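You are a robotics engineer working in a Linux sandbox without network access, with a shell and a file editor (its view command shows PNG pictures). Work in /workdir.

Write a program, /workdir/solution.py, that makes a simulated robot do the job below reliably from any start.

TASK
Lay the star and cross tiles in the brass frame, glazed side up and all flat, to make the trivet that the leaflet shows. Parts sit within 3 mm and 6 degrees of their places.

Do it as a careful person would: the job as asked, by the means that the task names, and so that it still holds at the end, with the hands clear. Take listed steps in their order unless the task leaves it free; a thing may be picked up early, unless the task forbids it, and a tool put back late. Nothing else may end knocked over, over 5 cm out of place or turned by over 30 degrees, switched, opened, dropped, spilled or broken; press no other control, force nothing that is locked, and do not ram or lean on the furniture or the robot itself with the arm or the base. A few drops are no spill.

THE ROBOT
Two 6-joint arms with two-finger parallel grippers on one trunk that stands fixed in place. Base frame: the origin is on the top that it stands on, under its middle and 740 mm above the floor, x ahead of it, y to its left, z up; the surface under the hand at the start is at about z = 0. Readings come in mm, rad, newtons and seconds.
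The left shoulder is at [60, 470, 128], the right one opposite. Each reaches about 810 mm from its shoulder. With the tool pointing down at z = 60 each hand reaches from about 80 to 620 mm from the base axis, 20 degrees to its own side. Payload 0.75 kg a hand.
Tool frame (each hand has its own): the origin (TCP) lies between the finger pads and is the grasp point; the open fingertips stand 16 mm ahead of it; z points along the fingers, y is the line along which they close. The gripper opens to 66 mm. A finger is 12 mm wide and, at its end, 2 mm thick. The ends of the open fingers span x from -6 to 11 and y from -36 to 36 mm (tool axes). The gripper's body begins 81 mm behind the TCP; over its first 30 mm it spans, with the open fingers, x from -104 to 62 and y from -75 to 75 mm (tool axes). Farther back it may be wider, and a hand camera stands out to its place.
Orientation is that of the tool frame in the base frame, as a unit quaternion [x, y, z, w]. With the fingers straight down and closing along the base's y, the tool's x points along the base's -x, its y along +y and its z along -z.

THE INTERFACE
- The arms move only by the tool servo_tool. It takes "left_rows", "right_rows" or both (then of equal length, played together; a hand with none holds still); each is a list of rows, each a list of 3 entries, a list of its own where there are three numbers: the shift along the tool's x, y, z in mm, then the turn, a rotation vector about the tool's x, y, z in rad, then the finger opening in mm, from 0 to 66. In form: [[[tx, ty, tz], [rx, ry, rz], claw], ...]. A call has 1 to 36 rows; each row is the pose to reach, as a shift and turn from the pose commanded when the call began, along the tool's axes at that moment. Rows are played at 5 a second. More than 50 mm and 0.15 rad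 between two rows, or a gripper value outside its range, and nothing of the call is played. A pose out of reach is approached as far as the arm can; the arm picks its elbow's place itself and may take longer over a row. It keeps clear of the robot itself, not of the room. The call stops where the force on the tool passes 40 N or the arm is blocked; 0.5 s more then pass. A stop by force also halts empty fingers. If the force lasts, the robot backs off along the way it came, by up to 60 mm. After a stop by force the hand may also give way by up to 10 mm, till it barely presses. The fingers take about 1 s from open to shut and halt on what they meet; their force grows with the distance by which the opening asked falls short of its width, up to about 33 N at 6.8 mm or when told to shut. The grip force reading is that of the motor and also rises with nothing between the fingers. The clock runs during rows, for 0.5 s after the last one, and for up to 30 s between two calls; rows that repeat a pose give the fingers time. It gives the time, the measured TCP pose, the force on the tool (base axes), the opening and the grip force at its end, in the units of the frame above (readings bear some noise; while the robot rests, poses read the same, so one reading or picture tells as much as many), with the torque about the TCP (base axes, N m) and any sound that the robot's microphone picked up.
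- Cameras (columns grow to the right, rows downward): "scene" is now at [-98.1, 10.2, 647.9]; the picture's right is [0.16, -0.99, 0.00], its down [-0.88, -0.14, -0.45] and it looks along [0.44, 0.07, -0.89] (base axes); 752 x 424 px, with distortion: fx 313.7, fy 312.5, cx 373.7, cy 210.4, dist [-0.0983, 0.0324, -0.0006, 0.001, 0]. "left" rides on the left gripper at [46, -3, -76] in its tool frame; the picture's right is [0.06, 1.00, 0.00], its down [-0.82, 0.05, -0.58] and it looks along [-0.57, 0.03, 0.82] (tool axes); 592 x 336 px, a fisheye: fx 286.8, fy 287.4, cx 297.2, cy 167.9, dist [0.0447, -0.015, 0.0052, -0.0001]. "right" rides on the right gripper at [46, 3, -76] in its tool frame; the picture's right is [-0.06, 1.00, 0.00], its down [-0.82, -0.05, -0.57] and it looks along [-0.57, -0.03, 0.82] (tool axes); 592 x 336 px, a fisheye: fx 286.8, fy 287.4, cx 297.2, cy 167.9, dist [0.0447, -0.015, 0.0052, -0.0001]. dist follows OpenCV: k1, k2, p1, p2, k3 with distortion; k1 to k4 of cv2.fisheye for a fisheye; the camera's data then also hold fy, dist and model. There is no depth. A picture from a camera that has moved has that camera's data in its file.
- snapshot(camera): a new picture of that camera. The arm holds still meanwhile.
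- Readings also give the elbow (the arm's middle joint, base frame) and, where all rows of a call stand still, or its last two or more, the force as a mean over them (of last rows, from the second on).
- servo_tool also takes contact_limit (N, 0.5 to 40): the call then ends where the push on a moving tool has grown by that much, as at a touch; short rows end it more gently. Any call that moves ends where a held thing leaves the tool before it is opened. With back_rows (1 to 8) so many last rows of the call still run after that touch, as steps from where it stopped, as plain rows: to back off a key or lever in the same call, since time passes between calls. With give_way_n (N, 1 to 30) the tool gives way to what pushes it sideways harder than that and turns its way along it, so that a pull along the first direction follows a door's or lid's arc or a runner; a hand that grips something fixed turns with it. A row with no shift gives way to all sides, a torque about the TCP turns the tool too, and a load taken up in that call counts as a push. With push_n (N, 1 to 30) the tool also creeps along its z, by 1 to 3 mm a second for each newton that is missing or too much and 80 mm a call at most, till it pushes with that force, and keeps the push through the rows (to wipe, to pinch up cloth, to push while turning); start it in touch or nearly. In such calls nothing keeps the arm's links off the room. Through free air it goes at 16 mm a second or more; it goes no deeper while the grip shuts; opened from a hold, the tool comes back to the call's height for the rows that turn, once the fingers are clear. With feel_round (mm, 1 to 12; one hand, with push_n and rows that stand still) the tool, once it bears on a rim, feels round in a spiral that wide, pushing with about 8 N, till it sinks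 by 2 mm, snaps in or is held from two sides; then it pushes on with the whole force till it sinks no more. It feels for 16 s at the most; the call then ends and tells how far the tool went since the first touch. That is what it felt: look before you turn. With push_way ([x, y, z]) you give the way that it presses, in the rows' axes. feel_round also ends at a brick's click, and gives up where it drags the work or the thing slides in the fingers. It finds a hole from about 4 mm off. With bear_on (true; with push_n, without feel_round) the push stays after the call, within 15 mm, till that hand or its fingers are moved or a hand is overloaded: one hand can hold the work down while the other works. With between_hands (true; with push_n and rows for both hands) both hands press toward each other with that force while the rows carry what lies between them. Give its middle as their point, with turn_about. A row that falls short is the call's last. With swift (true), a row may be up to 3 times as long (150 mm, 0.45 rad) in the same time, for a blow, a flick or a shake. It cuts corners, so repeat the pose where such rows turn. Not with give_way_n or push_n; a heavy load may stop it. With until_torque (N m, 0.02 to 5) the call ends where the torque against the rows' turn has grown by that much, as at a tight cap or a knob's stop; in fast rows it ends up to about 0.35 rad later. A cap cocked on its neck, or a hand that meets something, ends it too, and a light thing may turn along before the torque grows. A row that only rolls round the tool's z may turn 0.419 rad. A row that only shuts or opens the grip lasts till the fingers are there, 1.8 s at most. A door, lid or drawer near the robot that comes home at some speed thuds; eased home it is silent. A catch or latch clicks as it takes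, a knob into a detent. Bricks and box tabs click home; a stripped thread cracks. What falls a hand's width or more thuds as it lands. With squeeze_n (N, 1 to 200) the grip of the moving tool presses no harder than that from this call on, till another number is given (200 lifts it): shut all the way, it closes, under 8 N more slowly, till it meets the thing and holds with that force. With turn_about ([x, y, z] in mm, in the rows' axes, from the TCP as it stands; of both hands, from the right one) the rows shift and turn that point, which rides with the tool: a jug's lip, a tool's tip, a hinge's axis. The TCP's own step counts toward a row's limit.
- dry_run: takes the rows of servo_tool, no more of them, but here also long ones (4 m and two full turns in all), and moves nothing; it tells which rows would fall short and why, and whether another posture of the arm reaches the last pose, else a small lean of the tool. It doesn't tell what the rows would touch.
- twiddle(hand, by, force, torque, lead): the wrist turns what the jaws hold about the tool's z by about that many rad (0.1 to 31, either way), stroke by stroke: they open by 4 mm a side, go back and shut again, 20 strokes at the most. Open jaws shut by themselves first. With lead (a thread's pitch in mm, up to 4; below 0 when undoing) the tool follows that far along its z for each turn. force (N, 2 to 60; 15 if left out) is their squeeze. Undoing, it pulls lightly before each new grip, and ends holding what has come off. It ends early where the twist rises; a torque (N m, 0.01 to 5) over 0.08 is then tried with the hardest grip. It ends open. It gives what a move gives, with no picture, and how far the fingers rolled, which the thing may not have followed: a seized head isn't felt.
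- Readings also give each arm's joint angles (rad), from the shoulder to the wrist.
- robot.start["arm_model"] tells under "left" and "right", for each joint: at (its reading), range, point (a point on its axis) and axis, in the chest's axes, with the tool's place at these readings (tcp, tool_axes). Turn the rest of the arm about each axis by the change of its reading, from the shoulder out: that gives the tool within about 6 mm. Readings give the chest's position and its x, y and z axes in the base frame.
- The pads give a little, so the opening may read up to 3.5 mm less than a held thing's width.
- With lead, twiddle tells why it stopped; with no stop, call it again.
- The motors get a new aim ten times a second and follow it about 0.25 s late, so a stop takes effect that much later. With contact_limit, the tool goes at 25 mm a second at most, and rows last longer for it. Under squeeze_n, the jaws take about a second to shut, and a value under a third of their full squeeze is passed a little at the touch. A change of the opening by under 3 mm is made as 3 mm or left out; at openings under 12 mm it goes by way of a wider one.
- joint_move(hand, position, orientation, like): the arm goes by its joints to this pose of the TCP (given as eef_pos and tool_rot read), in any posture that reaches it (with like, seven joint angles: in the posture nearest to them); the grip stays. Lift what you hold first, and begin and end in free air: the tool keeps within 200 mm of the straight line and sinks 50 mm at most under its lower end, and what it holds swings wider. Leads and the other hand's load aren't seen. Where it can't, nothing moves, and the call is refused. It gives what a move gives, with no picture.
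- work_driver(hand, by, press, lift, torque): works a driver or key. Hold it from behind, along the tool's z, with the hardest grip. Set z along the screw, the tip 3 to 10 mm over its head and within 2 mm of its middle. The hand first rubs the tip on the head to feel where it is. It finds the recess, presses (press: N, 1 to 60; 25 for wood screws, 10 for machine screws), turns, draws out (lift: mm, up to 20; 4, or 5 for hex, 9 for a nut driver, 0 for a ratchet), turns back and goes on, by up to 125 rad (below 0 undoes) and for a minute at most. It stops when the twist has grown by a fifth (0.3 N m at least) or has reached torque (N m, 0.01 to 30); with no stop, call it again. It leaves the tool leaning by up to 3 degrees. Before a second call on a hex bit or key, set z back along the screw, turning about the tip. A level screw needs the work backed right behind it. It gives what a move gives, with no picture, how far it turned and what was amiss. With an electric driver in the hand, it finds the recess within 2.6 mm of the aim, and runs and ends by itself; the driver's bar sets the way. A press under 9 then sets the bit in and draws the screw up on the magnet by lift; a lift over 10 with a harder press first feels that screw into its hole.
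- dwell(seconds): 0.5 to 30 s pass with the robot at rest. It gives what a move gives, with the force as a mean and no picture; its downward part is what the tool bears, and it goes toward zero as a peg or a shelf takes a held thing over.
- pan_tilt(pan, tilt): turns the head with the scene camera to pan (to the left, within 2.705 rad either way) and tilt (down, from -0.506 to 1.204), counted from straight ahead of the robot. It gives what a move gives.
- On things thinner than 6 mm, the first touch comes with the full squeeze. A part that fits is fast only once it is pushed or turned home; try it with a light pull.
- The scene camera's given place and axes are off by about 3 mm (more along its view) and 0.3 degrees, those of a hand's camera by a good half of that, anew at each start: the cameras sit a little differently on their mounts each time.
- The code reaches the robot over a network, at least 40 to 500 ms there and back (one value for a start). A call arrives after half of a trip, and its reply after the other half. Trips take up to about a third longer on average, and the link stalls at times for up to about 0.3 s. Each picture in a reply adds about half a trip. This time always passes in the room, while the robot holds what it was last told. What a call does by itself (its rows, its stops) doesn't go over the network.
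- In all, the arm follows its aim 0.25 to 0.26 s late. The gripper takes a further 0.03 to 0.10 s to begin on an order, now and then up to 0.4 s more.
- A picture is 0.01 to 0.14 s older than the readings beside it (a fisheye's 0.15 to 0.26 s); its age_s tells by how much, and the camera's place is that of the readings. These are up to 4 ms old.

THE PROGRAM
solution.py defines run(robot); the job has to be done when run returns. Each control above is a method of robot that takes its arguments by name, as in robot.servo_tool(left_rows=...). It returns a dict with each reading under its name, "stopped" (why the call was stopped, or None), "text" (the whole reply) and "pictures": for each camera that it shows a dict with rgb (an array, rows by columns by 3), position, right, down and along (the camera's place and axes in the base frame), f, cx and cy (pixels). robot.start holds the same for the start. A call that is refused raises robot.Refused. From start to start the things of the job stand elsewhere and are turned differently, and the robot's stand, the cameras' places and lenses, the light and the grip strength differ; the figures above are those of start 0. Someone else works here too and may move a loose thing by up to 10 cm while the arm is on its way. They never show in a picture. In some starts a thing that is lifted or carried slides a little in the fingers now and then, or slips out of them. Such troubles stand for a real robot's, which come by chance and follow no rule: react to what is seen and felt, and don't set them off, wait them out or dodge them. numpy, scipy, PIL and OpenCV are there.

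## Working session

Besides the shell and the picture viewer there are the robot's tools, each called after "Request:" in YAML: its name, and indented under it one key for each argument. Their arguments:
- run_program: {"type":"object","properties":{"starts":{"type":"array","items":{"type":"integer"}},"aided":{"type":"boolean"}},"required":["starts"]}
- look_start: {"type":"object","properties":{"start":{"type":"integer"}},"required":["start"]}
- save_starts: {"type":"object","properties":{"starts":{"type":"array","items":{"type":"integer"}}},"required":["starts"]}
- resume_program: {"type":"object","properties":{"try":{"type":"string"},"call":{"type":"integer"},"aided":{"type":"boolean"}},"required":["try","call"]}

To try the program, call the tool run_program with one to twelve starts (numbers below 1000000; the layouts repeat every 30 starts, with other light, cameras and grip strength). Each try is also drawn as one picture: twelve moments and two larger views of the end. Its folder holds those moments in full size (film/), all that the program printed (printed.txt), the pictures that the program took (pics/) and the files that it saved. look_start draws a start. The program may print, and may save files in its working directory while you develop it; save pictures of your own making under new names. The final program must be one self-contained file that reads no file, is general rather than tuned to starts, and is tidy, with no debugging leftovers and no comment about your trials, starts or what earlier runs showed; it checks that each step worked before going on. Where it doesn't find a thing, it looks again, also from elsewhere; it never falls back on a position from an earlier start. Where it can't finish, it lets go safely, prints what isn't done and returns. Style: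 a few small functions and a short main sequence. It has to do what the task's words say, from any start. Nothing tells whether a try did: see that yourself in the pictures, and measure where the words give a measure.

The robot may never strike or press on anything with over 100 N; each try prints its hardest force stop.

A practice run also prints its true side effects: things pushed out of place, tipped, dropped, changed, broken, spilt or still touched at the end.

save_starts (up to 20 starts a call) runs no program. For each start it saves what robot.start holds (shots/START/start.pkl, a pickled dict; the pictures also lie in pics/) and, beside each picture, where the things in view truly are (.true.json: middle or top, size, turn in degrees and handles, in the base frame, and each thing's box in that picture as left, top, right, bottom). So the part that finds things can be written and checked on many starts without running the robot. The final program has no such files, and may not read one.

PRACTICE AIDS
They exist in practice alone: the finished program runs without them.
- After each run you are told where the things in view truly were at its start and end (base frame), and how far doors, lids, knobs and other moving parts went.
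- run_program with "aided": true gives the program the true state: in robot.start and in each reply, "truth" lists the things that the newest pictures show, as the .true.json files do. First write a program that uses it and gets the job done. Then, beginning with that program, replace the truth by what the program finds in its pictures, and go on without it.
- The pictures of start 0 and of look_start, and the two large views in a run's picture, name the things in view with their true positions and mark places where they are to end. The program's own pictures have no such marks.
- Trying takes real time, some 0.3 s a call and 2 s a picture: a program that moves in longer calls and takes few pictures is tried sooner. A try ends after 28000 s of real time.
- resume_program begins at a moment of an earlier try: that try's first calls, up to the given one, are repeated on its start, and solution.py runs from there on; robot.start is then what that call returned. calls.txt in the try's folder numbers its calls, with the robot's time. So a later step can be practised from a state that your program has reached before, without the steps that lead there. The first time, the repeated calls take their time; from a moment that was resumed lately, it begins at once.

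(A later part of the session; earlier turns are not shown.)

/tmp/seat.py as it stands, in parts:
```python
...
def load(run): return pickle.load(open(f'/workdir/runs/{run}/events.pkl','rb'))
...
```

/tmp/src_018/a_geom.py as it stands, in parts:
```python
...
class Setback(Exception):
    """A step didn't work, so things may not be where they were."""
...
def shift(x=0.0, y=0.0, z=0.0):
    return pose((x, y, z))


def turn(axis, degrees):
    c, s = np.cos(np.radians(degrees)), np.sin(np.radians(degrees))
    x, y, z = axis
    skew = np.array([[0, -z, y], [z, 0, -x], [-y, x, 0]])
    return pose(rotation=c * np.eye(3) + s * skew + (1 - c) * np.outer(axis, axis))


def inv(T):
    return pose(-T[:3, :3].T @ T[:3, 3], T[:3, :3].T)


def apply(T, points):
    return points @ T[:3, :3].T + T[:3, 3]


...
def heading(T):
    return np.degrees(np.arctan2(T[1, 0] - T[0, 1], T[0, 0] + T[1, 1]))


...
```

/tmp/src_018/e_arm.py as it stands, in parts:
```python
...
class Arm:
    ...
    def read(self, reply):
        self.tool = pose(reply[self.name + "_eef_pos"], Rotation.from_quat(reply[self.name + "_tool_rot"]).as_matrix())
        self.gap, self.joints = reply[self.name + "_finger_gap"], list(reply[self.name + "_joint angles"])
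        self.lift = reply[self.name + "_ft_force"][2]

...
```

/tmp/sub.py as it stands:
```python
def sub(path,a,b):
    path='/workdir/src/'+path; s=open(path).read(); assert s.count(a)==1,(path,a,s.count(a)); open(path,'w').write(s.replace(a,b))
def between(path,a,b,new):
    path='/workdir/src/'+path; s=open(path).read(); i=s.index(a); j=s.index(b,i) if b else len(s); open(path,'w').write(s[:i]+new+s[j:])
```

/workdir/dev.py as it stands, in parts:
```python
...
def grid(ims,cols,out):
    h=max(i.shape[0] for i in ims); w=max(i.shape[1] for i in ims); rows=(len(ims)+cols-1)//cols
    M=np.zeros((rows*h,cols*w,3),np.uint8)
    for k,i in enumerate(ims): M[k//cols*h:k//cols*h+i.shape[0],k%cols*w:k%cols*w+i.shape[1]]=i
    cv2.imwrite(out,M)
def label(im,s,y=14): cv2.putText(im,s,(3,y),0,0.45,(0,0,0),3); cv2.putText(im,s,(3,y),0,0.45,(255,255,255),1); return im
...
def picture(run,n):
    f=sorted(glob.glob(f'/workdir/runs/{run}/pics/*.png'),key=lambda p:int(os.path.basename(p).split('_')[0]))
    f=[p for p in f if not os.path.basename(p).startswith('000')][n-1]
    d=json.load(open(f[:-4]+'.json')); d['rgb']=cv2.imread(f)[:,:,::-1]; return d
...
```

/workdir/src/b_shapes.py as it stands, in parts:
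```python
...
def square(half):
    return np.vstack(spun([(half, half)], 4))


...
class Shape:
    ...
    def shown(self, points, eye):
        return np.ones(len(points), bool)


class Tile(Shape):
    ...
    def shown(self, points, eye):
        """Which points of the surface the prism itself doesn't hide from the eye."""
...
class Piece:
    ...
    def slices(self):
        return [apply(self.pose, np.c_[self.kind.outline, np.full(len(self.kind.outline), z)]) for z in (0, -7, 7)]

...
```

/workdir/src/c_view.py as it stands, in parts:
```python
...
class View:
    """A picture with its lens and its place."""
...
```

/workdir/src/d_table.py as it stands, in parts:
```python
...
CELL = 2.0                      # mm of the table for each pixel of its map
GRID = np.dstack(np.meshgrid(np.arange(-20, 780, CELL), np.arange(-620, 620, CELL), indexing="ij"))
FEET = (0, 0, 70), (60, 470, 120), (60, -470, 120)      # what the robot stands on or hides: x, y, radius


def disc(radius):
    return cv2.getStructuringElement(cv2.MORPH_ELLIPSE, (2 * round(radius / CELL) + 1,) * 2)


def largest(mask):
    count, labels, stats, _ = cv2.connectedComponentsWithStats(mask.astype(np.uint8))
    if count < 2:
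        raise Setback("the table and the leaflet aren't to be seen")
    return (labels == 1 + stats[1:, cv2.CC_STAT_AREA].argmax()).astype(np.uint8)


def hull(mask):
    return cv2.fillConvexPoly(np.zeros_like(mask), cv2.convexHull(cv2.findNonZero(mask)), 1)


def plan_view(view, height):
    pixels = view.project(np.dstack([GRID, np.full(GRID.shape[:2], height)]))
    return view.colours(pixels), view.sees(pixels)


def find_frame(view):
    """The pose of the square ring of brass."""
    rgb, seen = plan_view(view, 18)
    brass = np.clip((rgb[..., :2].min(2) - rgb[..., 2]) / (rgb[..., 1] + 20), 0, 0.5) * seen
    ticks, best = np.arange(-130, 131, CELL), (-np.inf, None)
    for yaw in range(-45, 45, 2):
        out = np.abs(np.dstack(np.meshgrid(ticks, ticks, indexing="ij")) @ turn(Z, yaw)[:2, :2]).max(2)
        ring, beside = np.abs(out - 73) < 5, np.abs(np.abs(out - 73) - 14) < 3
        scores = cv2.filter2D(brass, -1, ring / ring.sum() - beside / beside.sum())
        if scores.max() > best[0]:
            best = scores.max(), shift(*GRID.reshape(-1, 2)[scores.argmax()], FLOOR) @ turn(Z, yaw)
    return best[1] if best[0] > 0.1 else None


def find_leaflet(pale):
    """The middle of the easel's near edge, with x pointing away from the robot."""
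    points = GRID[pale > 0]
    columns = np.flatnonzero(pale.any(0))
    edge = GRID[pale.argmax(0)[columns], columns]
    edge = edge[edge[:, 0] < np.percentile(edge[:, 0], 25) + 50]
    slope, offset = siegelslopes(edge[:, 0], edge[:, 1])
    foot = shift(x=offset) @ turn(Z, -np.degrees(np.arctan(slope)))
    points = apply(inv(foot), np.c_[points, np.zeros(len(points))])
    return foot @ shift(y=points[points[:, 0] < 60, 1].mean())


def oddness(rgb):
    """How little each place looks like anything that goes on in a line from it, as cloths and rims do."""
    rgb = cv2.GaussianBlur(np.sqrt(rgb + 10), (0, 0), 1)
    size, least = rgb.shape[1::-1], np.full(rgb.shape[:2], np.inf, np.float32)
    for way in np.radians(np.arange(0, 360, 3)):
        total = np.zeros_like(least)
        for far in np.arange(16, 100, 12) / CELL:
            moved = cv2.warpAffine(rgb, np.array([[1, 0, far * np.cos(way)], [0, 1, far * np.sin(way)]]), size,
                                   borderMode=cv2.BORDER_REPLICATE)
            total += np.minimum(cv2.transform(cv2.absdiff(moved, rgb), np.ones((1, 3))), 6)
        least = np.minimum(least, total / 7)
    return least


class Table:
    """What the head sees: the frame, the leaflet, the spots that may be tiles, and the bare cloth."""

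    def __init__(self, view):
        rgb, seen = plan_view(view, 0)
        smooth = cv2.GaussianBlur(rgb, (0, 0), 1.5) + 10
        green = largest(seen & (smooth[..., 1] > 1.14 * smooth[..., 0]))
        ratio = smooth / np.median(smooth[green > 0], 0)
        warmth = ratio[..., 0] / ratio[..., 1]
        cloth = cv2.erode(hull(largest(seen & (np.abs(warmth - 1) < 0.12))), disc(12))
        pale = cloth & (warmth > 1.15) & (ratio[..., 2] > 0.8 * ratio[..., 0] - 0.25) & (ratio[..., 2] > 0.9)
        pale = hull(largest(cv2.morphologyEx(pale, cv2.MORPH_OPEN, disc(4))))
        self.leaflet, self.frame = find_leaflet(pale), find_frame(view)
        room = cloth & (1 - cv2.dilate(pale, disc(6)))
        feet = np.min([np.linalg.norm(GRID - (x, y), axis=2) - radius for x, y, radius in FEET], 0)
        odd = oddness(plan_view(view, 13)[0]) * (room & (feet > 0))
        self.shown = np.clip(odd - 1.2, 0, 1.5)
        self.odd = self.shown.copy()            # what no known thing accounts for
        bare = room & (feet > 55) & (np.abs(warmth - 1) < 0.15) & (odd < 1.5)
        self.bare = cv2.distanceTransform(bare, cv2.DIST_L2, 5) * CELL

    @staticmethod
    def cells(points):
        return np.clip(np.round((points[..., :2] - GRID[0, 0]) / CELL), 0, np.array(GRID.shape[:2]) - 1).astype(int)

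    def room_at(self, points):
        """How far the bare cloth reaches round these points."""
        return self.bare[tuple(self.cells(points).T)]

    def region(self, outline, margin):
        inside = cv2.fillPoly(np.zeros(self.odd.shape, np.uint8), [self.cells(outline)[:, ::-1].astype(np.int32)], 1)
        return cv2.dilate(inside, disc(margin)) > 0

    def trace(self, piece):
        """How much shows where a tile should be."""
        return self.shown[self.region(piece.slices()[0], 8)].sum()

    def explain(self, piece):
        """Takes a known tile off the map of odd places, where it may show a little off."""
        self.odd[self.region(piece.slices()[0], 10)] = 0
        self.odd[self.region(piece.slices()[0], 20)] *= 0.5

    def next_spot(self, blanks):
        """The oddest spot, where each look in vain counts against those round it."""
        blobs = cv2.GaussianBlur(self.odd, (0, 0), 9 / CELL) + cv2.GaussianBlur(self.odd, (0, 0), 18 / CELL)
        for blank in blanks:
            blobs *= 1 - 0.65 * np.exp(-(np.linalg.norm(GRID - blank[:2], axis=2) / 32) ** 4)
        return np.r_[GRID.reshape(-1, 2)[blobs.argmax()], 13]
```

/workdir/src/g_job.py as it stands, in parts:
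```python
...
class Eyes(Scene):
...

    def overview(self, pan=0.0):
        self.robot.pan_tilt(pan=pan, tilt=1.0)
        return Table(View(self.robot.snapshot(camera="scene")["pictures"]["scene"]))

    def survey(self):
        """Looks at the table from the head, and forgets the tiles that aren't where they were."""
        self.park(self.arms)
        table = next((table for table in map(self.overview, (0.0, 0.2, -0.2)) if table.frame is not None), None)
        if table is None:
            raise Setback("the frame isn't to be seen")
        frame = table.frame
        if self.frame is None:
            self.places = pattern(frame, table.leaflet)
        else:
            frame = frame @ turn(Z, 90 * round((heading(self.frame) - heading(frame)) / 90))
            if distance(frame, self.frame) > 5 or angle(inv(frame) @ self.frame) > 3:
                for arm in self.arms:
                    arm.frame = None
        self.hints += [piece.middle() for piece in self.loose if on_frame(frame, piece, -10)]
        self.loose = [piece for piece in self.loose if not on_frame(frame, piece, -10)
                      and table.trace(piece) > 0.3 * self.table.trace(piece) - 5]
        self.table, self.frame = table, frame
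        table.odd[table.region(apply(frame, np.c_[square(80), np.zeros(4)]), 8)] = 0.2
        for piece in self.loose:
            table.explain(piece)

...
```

View /workdir/v/a.png

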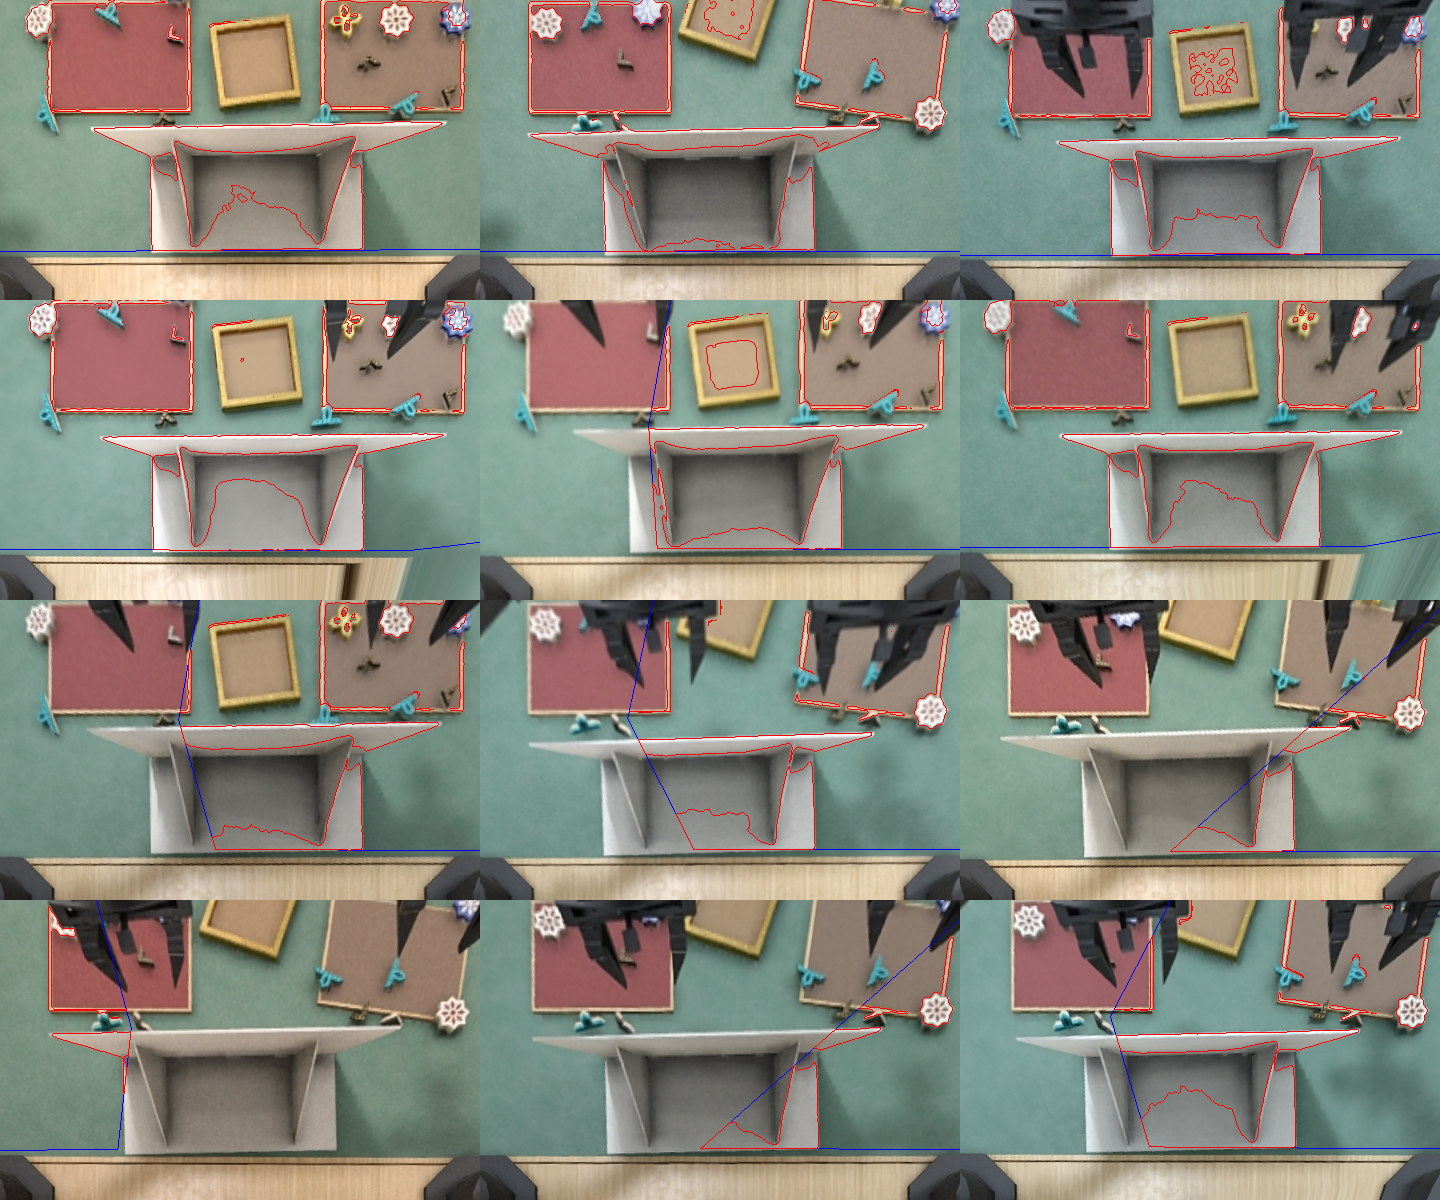

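```bash
cd /workdir && export OMP_NUM_THREADS=1 OPENBLAS_NUM_THREADS=1; cat > /tmp/r2.py <<'E'
exec(open('/workdir/dev.py').read())
pics=[('12',picture('018_start12',1)),('27',picture('018_start27',1))]+[(str(st),pickle.load(open(f'shots/{st}/start.pkl','rb'))['pictures']['scene']) for st in (42,72,102,132,162,57,87,117,147,177)]
for run in sorted(glob.glob('runs/01[248]_*')+glob.glob('runs/021_*')):
    run=run[5:]
    if run[-2:] in('12','27'): continue
    pics.append((run,picture(run,1)))
pickle.dump(pics,open('/tmp/heads.pkl','wb'))
ims=[]
for name,p in pics:
    rgb,seen=plan_view(View(p),0)
    smooth = cv2.GaussianBlur(rgb, (0, 0), 1.5) + 10
    green = largest(seen & (smooth[..., 1] > 1.14 * smooth[..., 0]))
    ratio = smooth / np.median(smooth[green > 0], 0)
    warmth = ratio[..., 0] / ratio[..., 1]
    top=hull(cv2.morphologyEx((seen & (np.abs(warmth - 1) < 0.12)).astype(np.uint8), cv2.MORPH_OPEN, disc(25)))
    old=cv2.erode(hull(largest(seen & (np.abs(warmth - 1) < 0.12))), disc(12))
    pale = old & (warmth > 1.15) & (ratio[..., 2] > 0.8 * ratio[..., 0] - 0.25) & (ratio[..., 2] > 0.9)
    pale = hull(largest(cv2.morphologyEx(pale, cv2.MORPH_OPEN, disc(4))))
    grey0 = top & (warmth > 1.15) & (ratio[..., 2] > 0.77 * ratio[..., 0]) & (ratio[..., 2] > 0.45)
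    grey = hull(largest(cv2.morphologyEx(grey0, cv2.MORPH_OPEN, disc(4))))
    a,b=find_leaflet(pale),find_leaflet(grey)
    g=cv2.erode(pale,disc(10))>0; br=ratio[...,2]/ratio[...,0]
    print(name,a[:2,3],'%.1f'%heading(a),'|',b[:2,3],'%.1f'%heading(b),'b/r',np.percentile(br[g],[20,50,80]),'warm %.2f'%np.median(warmth[g]),'area',old.sum(),cv2.erode(top,disc(12)).sum())
    im=rgb[:,:,::-1].clip(0,255).astype(np.uint8).copy()
    for m,c in ((top,(255,0,0)),(grey0,(0,0,255)),(grey,(0,255,255))):
        cv2.drawContours(im,cv2.findContours(m.astype(np.uint8),cv2.RETR_LIST,cv2.CHAIN_APPROX_NONE)[0],-1,c,2)
    ims.append(label(cv2.resize(im[::-1,::-1].copy(),None,fx=.4,fy=.4,interpolation=cv2.INTER_AREA),name))
grid(ims,7,'v/a.png')
E
python3 /tmp/r2.py
```

```text
12 [178.   -33.42] 0.0 | [176.16 -37.86] 0.9 b/r [0.82 0.83 0.84] warm 1.25 area 176960 176948
27 [375.44  33.32] 2.4 | [170.62  18.08] 2.1 b/r [0.77 0.78 0.83] warm 1.27 area 177544 177531
42 [168.   -31.05] 0.0 | [168.16 -36.36] 0.6 b/r [0.83 0.84 0.85] warm 1.23 area 175642 173809
72 [178.   -37.62] 0.0 | [176.   -38.27] 0.0 b/r [0.83 0.84 0.84] warm 1.23 area 175074 175043
102 [ 380.   -112.87] 0.0 | [177.2  -37.86] 1.0 b/r [0.79 0.8  0.82] warm 1.26 area 111028 177948
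132 [184.   -32.23] 0.0 | [181.83 -34.51] 0.7 b/r [0.81 0.83 0.86] warm 1.24 area 171166 171108
162 [ 380.   -127.21] 0.0 | [174.43 -36.65] 0.9 b/r [0.78 0.79 0.81] warm 1.28 area 106740 177153
57 [180.   -61.35] 0.0 | [170.84  19.24] 2.4 b/r [0.83 0.83 0.84] warm 1.24 area 111856 167716
87 [176.   -80.77] 0.0 | [168.15  21.08] 2.4 b/r [0.82 0.84 0.85] warm 1.24 area 52134 177438
117 [377.97 283.47] -16.3 | [171.08  17.42] 1.8 b/r [0.8  0.81 0.82] warm 1.27 area 45463 174362
147 [182.   -95.62] 0.0 | [173.76  12.31] 2.2 b/r [0.82 0.83 0.84] warm 1.25 area 48449 171827
177 [184.   -41.68] 0.0 | [176.75  13.99] 2.0 b/r [0.83 0.83 0.84] warm 1.24 area 109557 169412
012_start1 [460.98  27.63] -3.8 | [460.98  27.63] -3.8 b/r [0.75 0.84 0.85] warm 1.26 area 193317 196760
012_start22 [ 465.52 -125.45] 1.4 | [ 465.52 -125.45] 1.4 b/r [0.76 0.84 0.85] warm 1.25 area 198638 202397
012_start23 [478.25  -8.29] 3.2 | [478.25  -8.29] 3.2 b/r [0.75 0.87 0.9 ] warm 1.23 area 199775 203220
012_start26 [486.    78.25] 0.0 | [486.    78.25] 0.0 b/r [0.74 0.85 0.87] warm 1.25 area 194141 198097
012_start3 [472.98  93.99] 2.6 | [472.98  93.99] 2.6 b/r [0.76 0.87 0.89] warm 1.23 area 200823 204762
012_start4 [480.84 -32.85] -3.2 | [480.84 -32.85] -3.2 b/r [0.75 0.85 0.87] warm 1.23 area 193545 196965
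014_start11 [461.33 -74.24] 2.6 | [461.33 -74.24] 2.6 b/r [0.76 0.85 0.86] warm 1.25 area 195590 198827
014_start13 [469.24 -95.97] 2.8 | [469.24 -95.97] 2.8 b/r [0.75 0.85 0.86] warm 1.26 area 195195 198522
014_start15 [500.   -58.88] 0.0 | [500.   -58.88] 0.0 b/r [0.74 0.86 0.89] warm 1.25 area 199130 203008
014_start19 [494.95  68.39] 2.2 | [494.95  68.39] 2.2 b/r [0.75 0.85 0.87] warm 1.24 area 198393 202409
014_start2 [475.73  17.63] -1.2 | [475.73  17.63] -1.2 b/r [0.76 0.81 0.85] warm 1.27 area 191731 195089
014_start22 [ 465.52 -125.45] 1.4 | [ 465.52 -125.45] 1.4 b/r [0.76 0.84 0.85] warm 1.25 area 198638 202397
014_start26 [486.    78.67] 0.0 | [486.    78.67] 0.0 b/r [0.74 0.85 0.87] warm 1.25 area 193987 198039
014_start29 [482.15  -4.7 ] 2.7 | [482.15  -4.7 ] 2.7 b/r [0.76 0.83 0.86] warm 1.25 area 197015 200275
014_start4 [480.84 -32.86] -3.2 | [480.84 -32.86] -3.2 b/r [0.75 0.85 0.87] warm 1.23 area 193545 196965
014_start6 [485.18 -53.36] -2.2 | [485.18 -53.36] -2.2 b/r [0.75 0.85 0.87] warm 1.24 area 194387 197795
014_start7 [476.    -0.71] 0.0 | [476.    -0.67] 0.0 b/r [0.76 0.85 0.86] warm 1.24 area 198245 201618
014_start8 [484.    3.2] 0.0 | [484.    3.2] 0.0 b/r [0.75 0.85 0.87] warm 1.25 area 196596 199888
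018_start11 [461.65 -74.1 ] 2.5 | [461.65 -74.1 ] 2.5 b/r [0.76 0.85 0.86] warm 1.25 area 195580 198993
018_start13 [469.54 -96.4 ] 2.7 | [469.54 -96.4 ] 2.7 b/r [0.75 0.85 0.86] warm 1.26 area 195287 198484
018_start19 [494.97  68.34] 2.2 | [494.97  68.34] 2.2 b/r [0.75 0.85 0.87] warm 1.24 area 198542 202544
018_start22 [ 465.52 -125.45] 1.4 | [ 465.52 -125.45] 1.4 b/r [0.76 0.84 0.85] warm 1.25 area 198685 202399
018_start26 [486.    78.17] 0.0 | [486.    78.17] 0.0 b/r [0.74 0.85 0.87] warm 1.25 area 194121 198098
018_start29 [482.17  -3.95] 2.5 | [482.17  -3.95] 2.5 b/r [0.76 0.83 0.86] warm 1.25 area 197058 200323
018_start49 [492.84  65.38] 1.5 | [492.84  65.38] 1.5 b/r [0.75 0.85 0.87] warm 1.24 area 198300 202246
018_start5 [468.27  21.02] -2.0 | [468.27  21.02] -2.0 b/r [0.75 0.82 0.85] warm 1.26 area 197249 201115
018_start6 [485.12 -53.38] -2.3 | [485.12 -53.38] -2.3 b/r [0.75 0.85 0.87] warm 1.24 area 194873 198276
018_start7 [476.    -0.34] 0.0 | [476.    -0.34] 0.0 b/r [0.76 0.85 0.86] warm 1.24 area 198208 201612
021_start10 [480.53  71.72] -2.3 | [480.53  71.72] -2.3 b/r [0.75 0.86 0.88] warm 1.24 area 194735 198140
021_start14 [464. -23.] 0.0 | [464. -23.] 0.0 b/r [0.76 0.84 0.86] warm 1.25 area 191882 195208
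021_start16 [428.61 -34.33] 3.4 | [428.61 -34.33] 3.4 b/r [0.76 0.87 0.89] warm 1.24 area 180841 184403
021_start17 [481.14 -15.57] -2.3 | [481.14 -15.57] -2.3 b/r [0.74 0.84 0.86] warm 1.26 area 193603 197072
021_start18 [467.02   0.5 ] 4.5 | [467.02   0.5 ] 4.5 b/r [0.74 0.84 0.86] warm 1.26 area 195357 198579
021_start20 [467.19  24.69] -6.3 | [467.19  24.69] -6.3 b/r [0.75 0.86 0.88] warm 1.25 area 192234 195648
021_start21 [474.   -85.64] 0.0 | [474.  -85.6] 0.0 b/r [0.76 0.87 0.89] warm 1.23 area 193561 196785
021_start24 [478.85 -51.48] 1.9 | [478.85 -51.48] 1.9 b/r [0.75 0.85 0.87] warm 1.25 area 198161 201916
021_start25 [432.59 -15.05] -1.5 | [432.59 -15.05] -1.5 b/r [0.75 0.9  0.93] warm 1.22 area 176667 180945
021_start28 [479.6  -88.43] -2.2 | [479.6  -88.43] -2.2 b/r [0.75 0.85 0.87] warm 1.25 area 190108 194169
021_start38 [476.     1.02] 0.0 | [476.     1.02] 0.0 b/r [0.74 0.85 0.87] warm 1.26 area 194973 198769
021_start9 [477.77 -30.19] -2.5 | [477.77 -30.19] -2.5 b/r [0.75 0.86 0.88] warm 1.25 area 193451 196833
```

View /workdir/v/a.png

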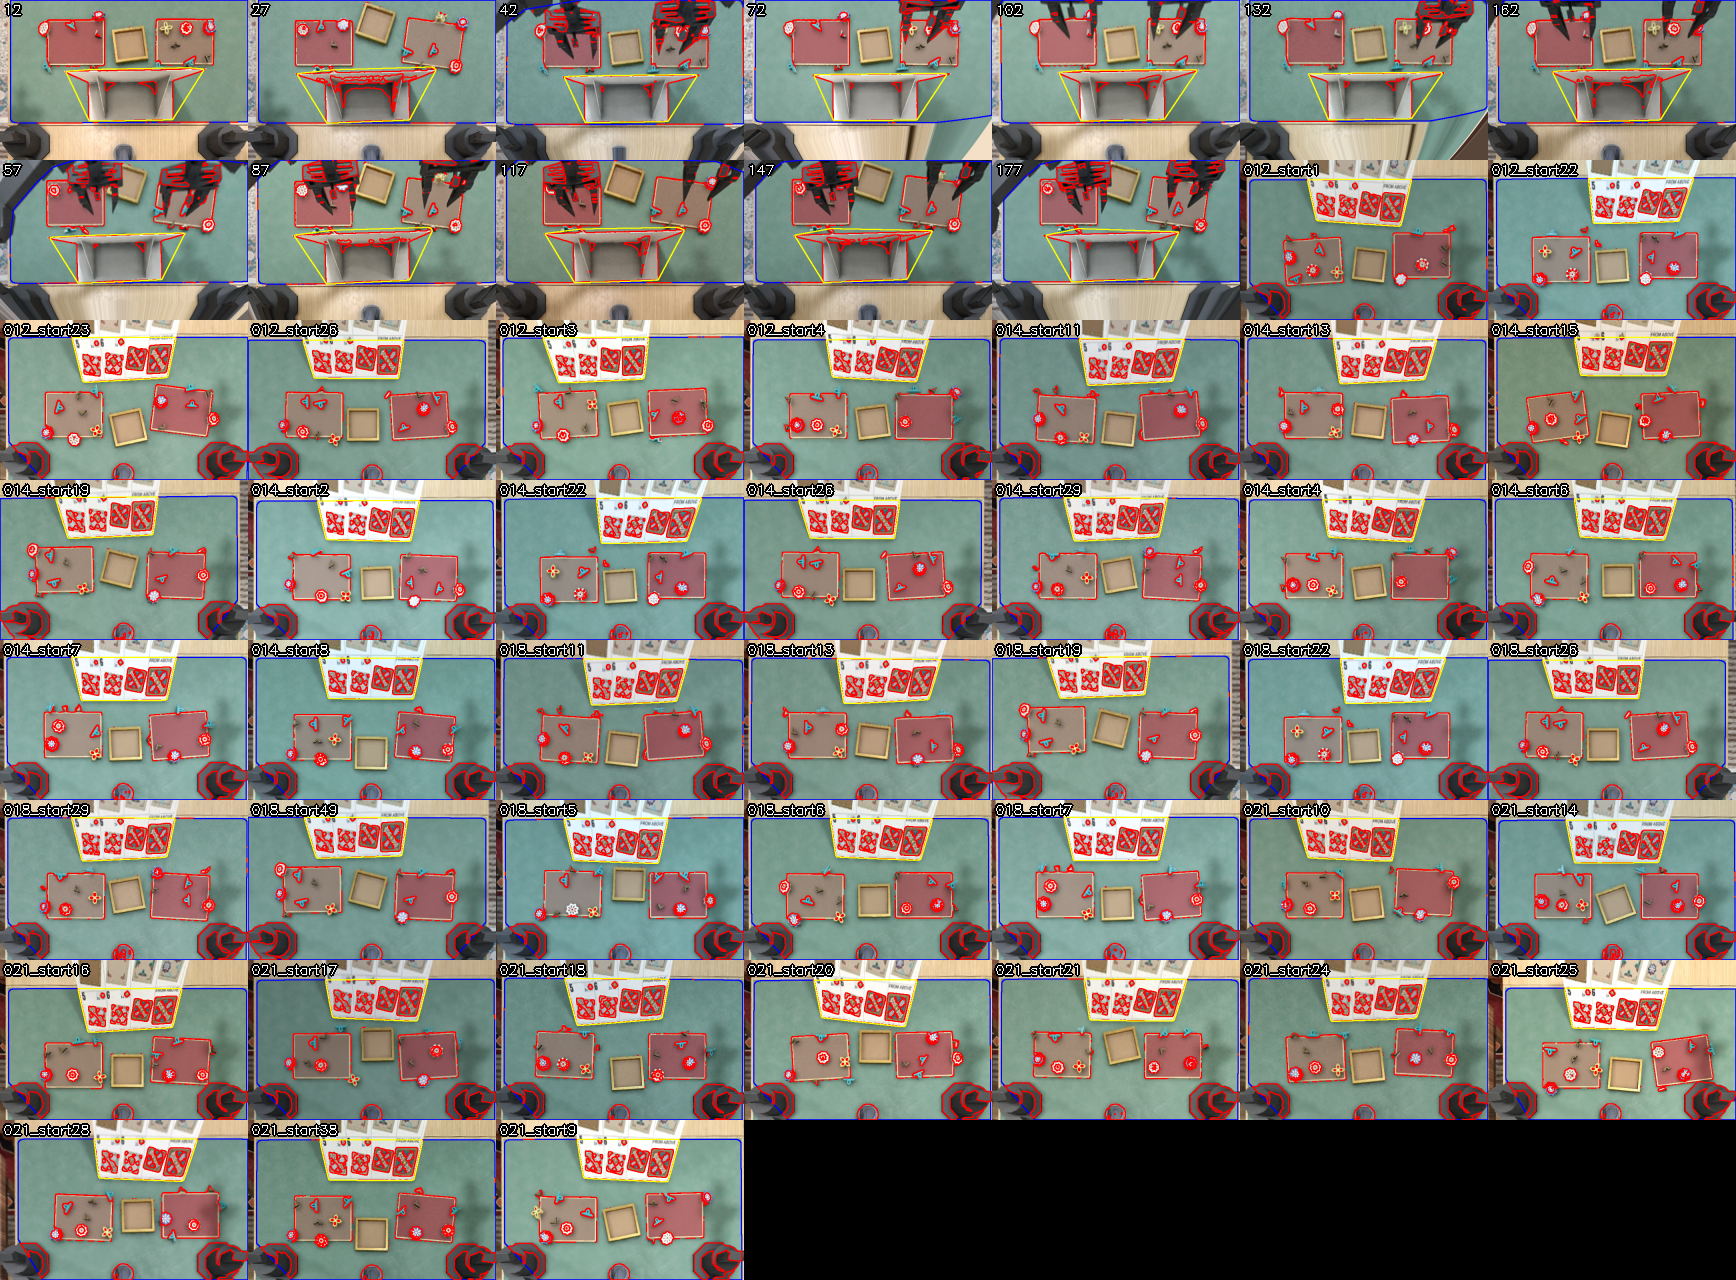

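```bash
cd /workdir && export OMP_NUM_THREADS=1 OPENBLAS_NUM_THREADS=1; rm -rf old_src_021; cp -r src old_src_021
cat > /tmp/e2.py <<'E'
exec(open('/workdir/exp/sub.py').read())
sub('d_table.py','''FEET = (0, 0, 70), (60, 470, 120), (60, -470, 120)      # what the robot stands on or hides: x, y, radius
''','''FEET = (0, 0, 70), (60, 470, 120), (60, -470, 120)      # what the robot stands on or hides: x, y, radius
EASEL = np.array([(x, y, z) for x, z in ((0, 0), (185, 0), (148, 265)) for y in (-210, 210)])   # from the sheet's foot
''')
sub('d_table.py','''    count, labels, stats, _ = cv2.connectedComponentsWithStats(mask.astype(np.uint8))
    if count < 2:
        raise Setback("the table and the leaflet aren't to be seen")
    return (labels == 1 + stats[1:, cv2.CC_STAT_AREA].argmax()).astype(np.uint8)


def hull(mask):
    return cv2.fillConvexPoly(np.zeros_like(mask), cv2.convexHull(cv2.findNonZero(mask)), 1)
''','''    _, labels, stats, _ = cv2.connectedComponentsWithStats(mask)
    return labels == 1 + stats[1:, cv2.CC_STAT_AREA].argmax()


def solid(mask, radius):
    """The parts of a mask in which a disc has room."""
    mask = cv2.morphologyEx(mask.astype(np.uint8), cv2.MORPH_OPEN, disc(radius))
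    if not mask.any():
        raise Setback("the table and the leaflet aren't to be seen")
    return mask


def cells(points):
    return np.clip(np.round((points[..., :2] - GRID[0, 0]) / CELL), 0, np.array(GRID.shape[:2]) - 1).astype(np.int32)


def region(points, margin=0):
    """The part of the map that these points span, with a margin round it or, below 0, within it."""
    inside = cv2.fillConvexPoly(np.zeros(GRID.shape[:2], np.uint8), cv2.convexHull(cells(points)[:, ::-1]), 1)
    return (cv2.dilate if margin > 0 else cv2.erode)(inside, disc(abs(margin))) > 0
''')
between('d_table.py','def find_leaflet(pale):','def oddness','''def find_leaflet(grey, frame):
    """The middle of the sheet's foot, with x pointing into the easel, which faces the frame."""
    points, columns = GRID[grey], np.flatnonzero(grey.any(0))
    edge = GRID[grey.argmax(0)[columns], columns]
    edge = edge[edge[:, 0] < np.percentile(edge[:, 0], 25) + 50]
    slope, offset = siegelslopes(edge[:, 0], edge[:, 1])
    near = shift(x=offset) @ turn(Z, -np.degrees(np.arctan(slope)))
    points = apply(inv(near), np.c_[points, np.zeros(len(points))])
    near = near @ shift(y=points[points[:, 0] < 60, 1].mean())
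    return near if frame[0, 3] < offset else near @ shift(x=EASEL[:, 0].max()) @ turn(Z, 180)


''')
sub('d_table.py','''    return best[1] if best[0] > 0.1 else None
''','''    if best[0] < 0.1:
        raise Setback("the frame isn't to be seen")
    return best[1]
''')
between('d_table.py','class Table:','    def next_spot','''class Table:
    """What the head sees: the frame, the leaflet, the spots that may be tiles, and the bare cloth."""

    def __init__(self, view):
        rgb, seen = plan_view(view, 0)
        smooth = cv2.GaussianBlur(rgb, (0, 0), 1.5) + 10
        green = largest(solid(seen & (smooth[..., 1] > 1.14 * smooth[..., 0]), 4))
        red, lit, blue = np.moveaxis(smooth / np.median(smooth[green], 0), 2, 0)
        cloth = GRID[solid(seen & (np.abs(red / lit - 1) < 0.12), 25) > 0]
        grey = largest(solid(region(cloth) & (red > 1.15 * lit) & (blue > 0.77 * red) & (blue > 0.45), 4))
        self.frame = find_frame(view)
        self.leaflet = find_leaflet(region(GRID[grey]), self.frame)
        eye, easel = view.place[:3, 3], apply(self.leaflet, EASEL)
        hidden = region(eye + (easel - eye) * eye[2] / (eye[2] - easel[:, 2:]), 8)
        room, framed = region(cloth, -12), region(apply(self.frame, np.c_[square(80), np.zeros(4)]), 8)
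        feet = np.min([np.linalg.norm(GRID - (x, y), axis=2) - radius for x, y, radius in FEET], 0)
        odd = oddness(plan_view(view, 13)[0]) * (room & ~hidden & (feet > 0))
        plain = (np.abs(red / lit - 1) < 0.15) & (odd < 1.5)
        self.bare = cv2.distanceTransform((room & plain & ~hidden & (feet > 55)).astype(np.uint8), cv2.DIST_L2, 5) * CELL
        self.taken = ~(room & (plain | hidden | framed)) | region(easel, 10)       # where the frame can't slide
        self.shown = np.clip(odd - 1.2, 0, 1.5)
        self.odd = self.shown.copy()            # what no known thing accounts for
        self.odd[hidden & ((GRID - self.leaflet[:2, 3]) @ self.leaflet[:2, 0] < -10)] = 0.1
        self.odd[framed] = 0.2

    def room_at(self, points):
        """How far the bare cloth reaches round these points."""
        return self.bare[tuple(cells(points).T)]

    def trace(self, piece):
        """How much shows where a tile should be."""
        return self.shown[region(piece.slices()[0], 8)].sum()

    def explain(self, piece):
        """Takes a known tile off the map of odd places, where it may show a little off."""
        self.odd[region(piece.slices()[0], 8)] = 0
        self.odd[region(piece.slices()[0], 18)] *= 0.5

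''')
sub('g_job.py','''    def overview(self, pan=0.0):
        self.robot.pan_tilt(pan=pan, tilt=1.0)
        return Table(View(self.robot.snapshot(camera="scene")["pictures"]["scene"]))
''','''    def overview(self):
        for pan in (0.0, 0.2, -0.2):
            self.robot.pan_tilt(pan=pan, tilt=1.0)
            with contextlib.suppress(Setback):
                return Table(View(self.robot.snapshot(camera="scene")["pictures"]["scene"]))
        raise Setback("the frame and the leaflet aren't to be seen")
''')
sub('g_job.py','''        table = next((table for table in map(self.overview, (0.0, 0.2, -0.2)) if table.frame is not None), None)
        if table is None:
            raise Setback("the frame isn't to be seen")
''','''        table = self.overview()
''')
sub('g_job.py','''        table.odd[table.region(apply(frame, np.c_[square(80), np.zeros(4)]), 8)] = 0.2
''','')
E
python3 /tmp/e2.py; cat > /tmp/r3.py <<'E'
exec(open('/workdir/dev.py').read())
ims=[]
for name,p in pickle.load(open('/tmp/heads.pkl','rb'))[:18]:
    v=View(p); t=Table(v); im=plan_view(v,0)[0][:,:,::-1].clip(0,255).astype(np.uint8).copy()
    print(name,t.leaflet[:2,3],'%.1f'%heading(t.leaflet),t.frame[:2,3])
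    im[...,2]=np.maximum(im[...,2],(t.odd>0.05)*160+60*t.odd).clip(0,255)
    for m,c in ((t.taken,(255,0,0)),(t.bare>36,(0,255,255))):
        cv2.drawContours(im,cv2.findContours(m.astype(np.uint8),cv2.RETR_LIST,cv2.CHAIN_APPROX_NONE)[0],-1,c,1)
    ims.append(label(im[::-1,::-1].copy(),name))
grid([ims[k] for k in (0,1,3,9,12,14)],2,'v/a.png')
E
python3 /tmp/r3.py
```

```text
12 [361.14 -35.06] -179.1 [530. -30.]
27 [355.49  24.81] -177.9 [634. -18.]
42 [353.15 -34.29] -179.4 [520. -28.]
72 [361.   -38.27] 180.0 [530. -34.]
102 [362.2  -34.69] -179.0 [534. -28.]
132 [366.81 -32.37] -179.3 [536. -26.]
162 [359.41 -33.66] -179.1 [530. -30.]
57 [355.67  27.1 ] -177.6 [640. -16.]
87 [352.98  28.94] -177.6 [632. -16.]
117 [355.99  23.19] -178.2 [640. -20.]
147 [358.62  19.42] -177.8 [644. -26.]
177 [361.62  20.43] -178.0 [642. -22.]
012_start1 [460.98  27.63] -3.8 [242. -28.]
012_start22 [ 465.52 -125.45] 1.4 [236.   0.]
012_start23 [478.25  -8.29] 3.2 [230. -20.]
012_start26 [486.    78.25] 0.0 [244.  42.]
012_start3 [472.98  93.99] 2.6 [278. -26.]
012_start4 [480.84 -32.85] -3.2 [256. -24.]
```

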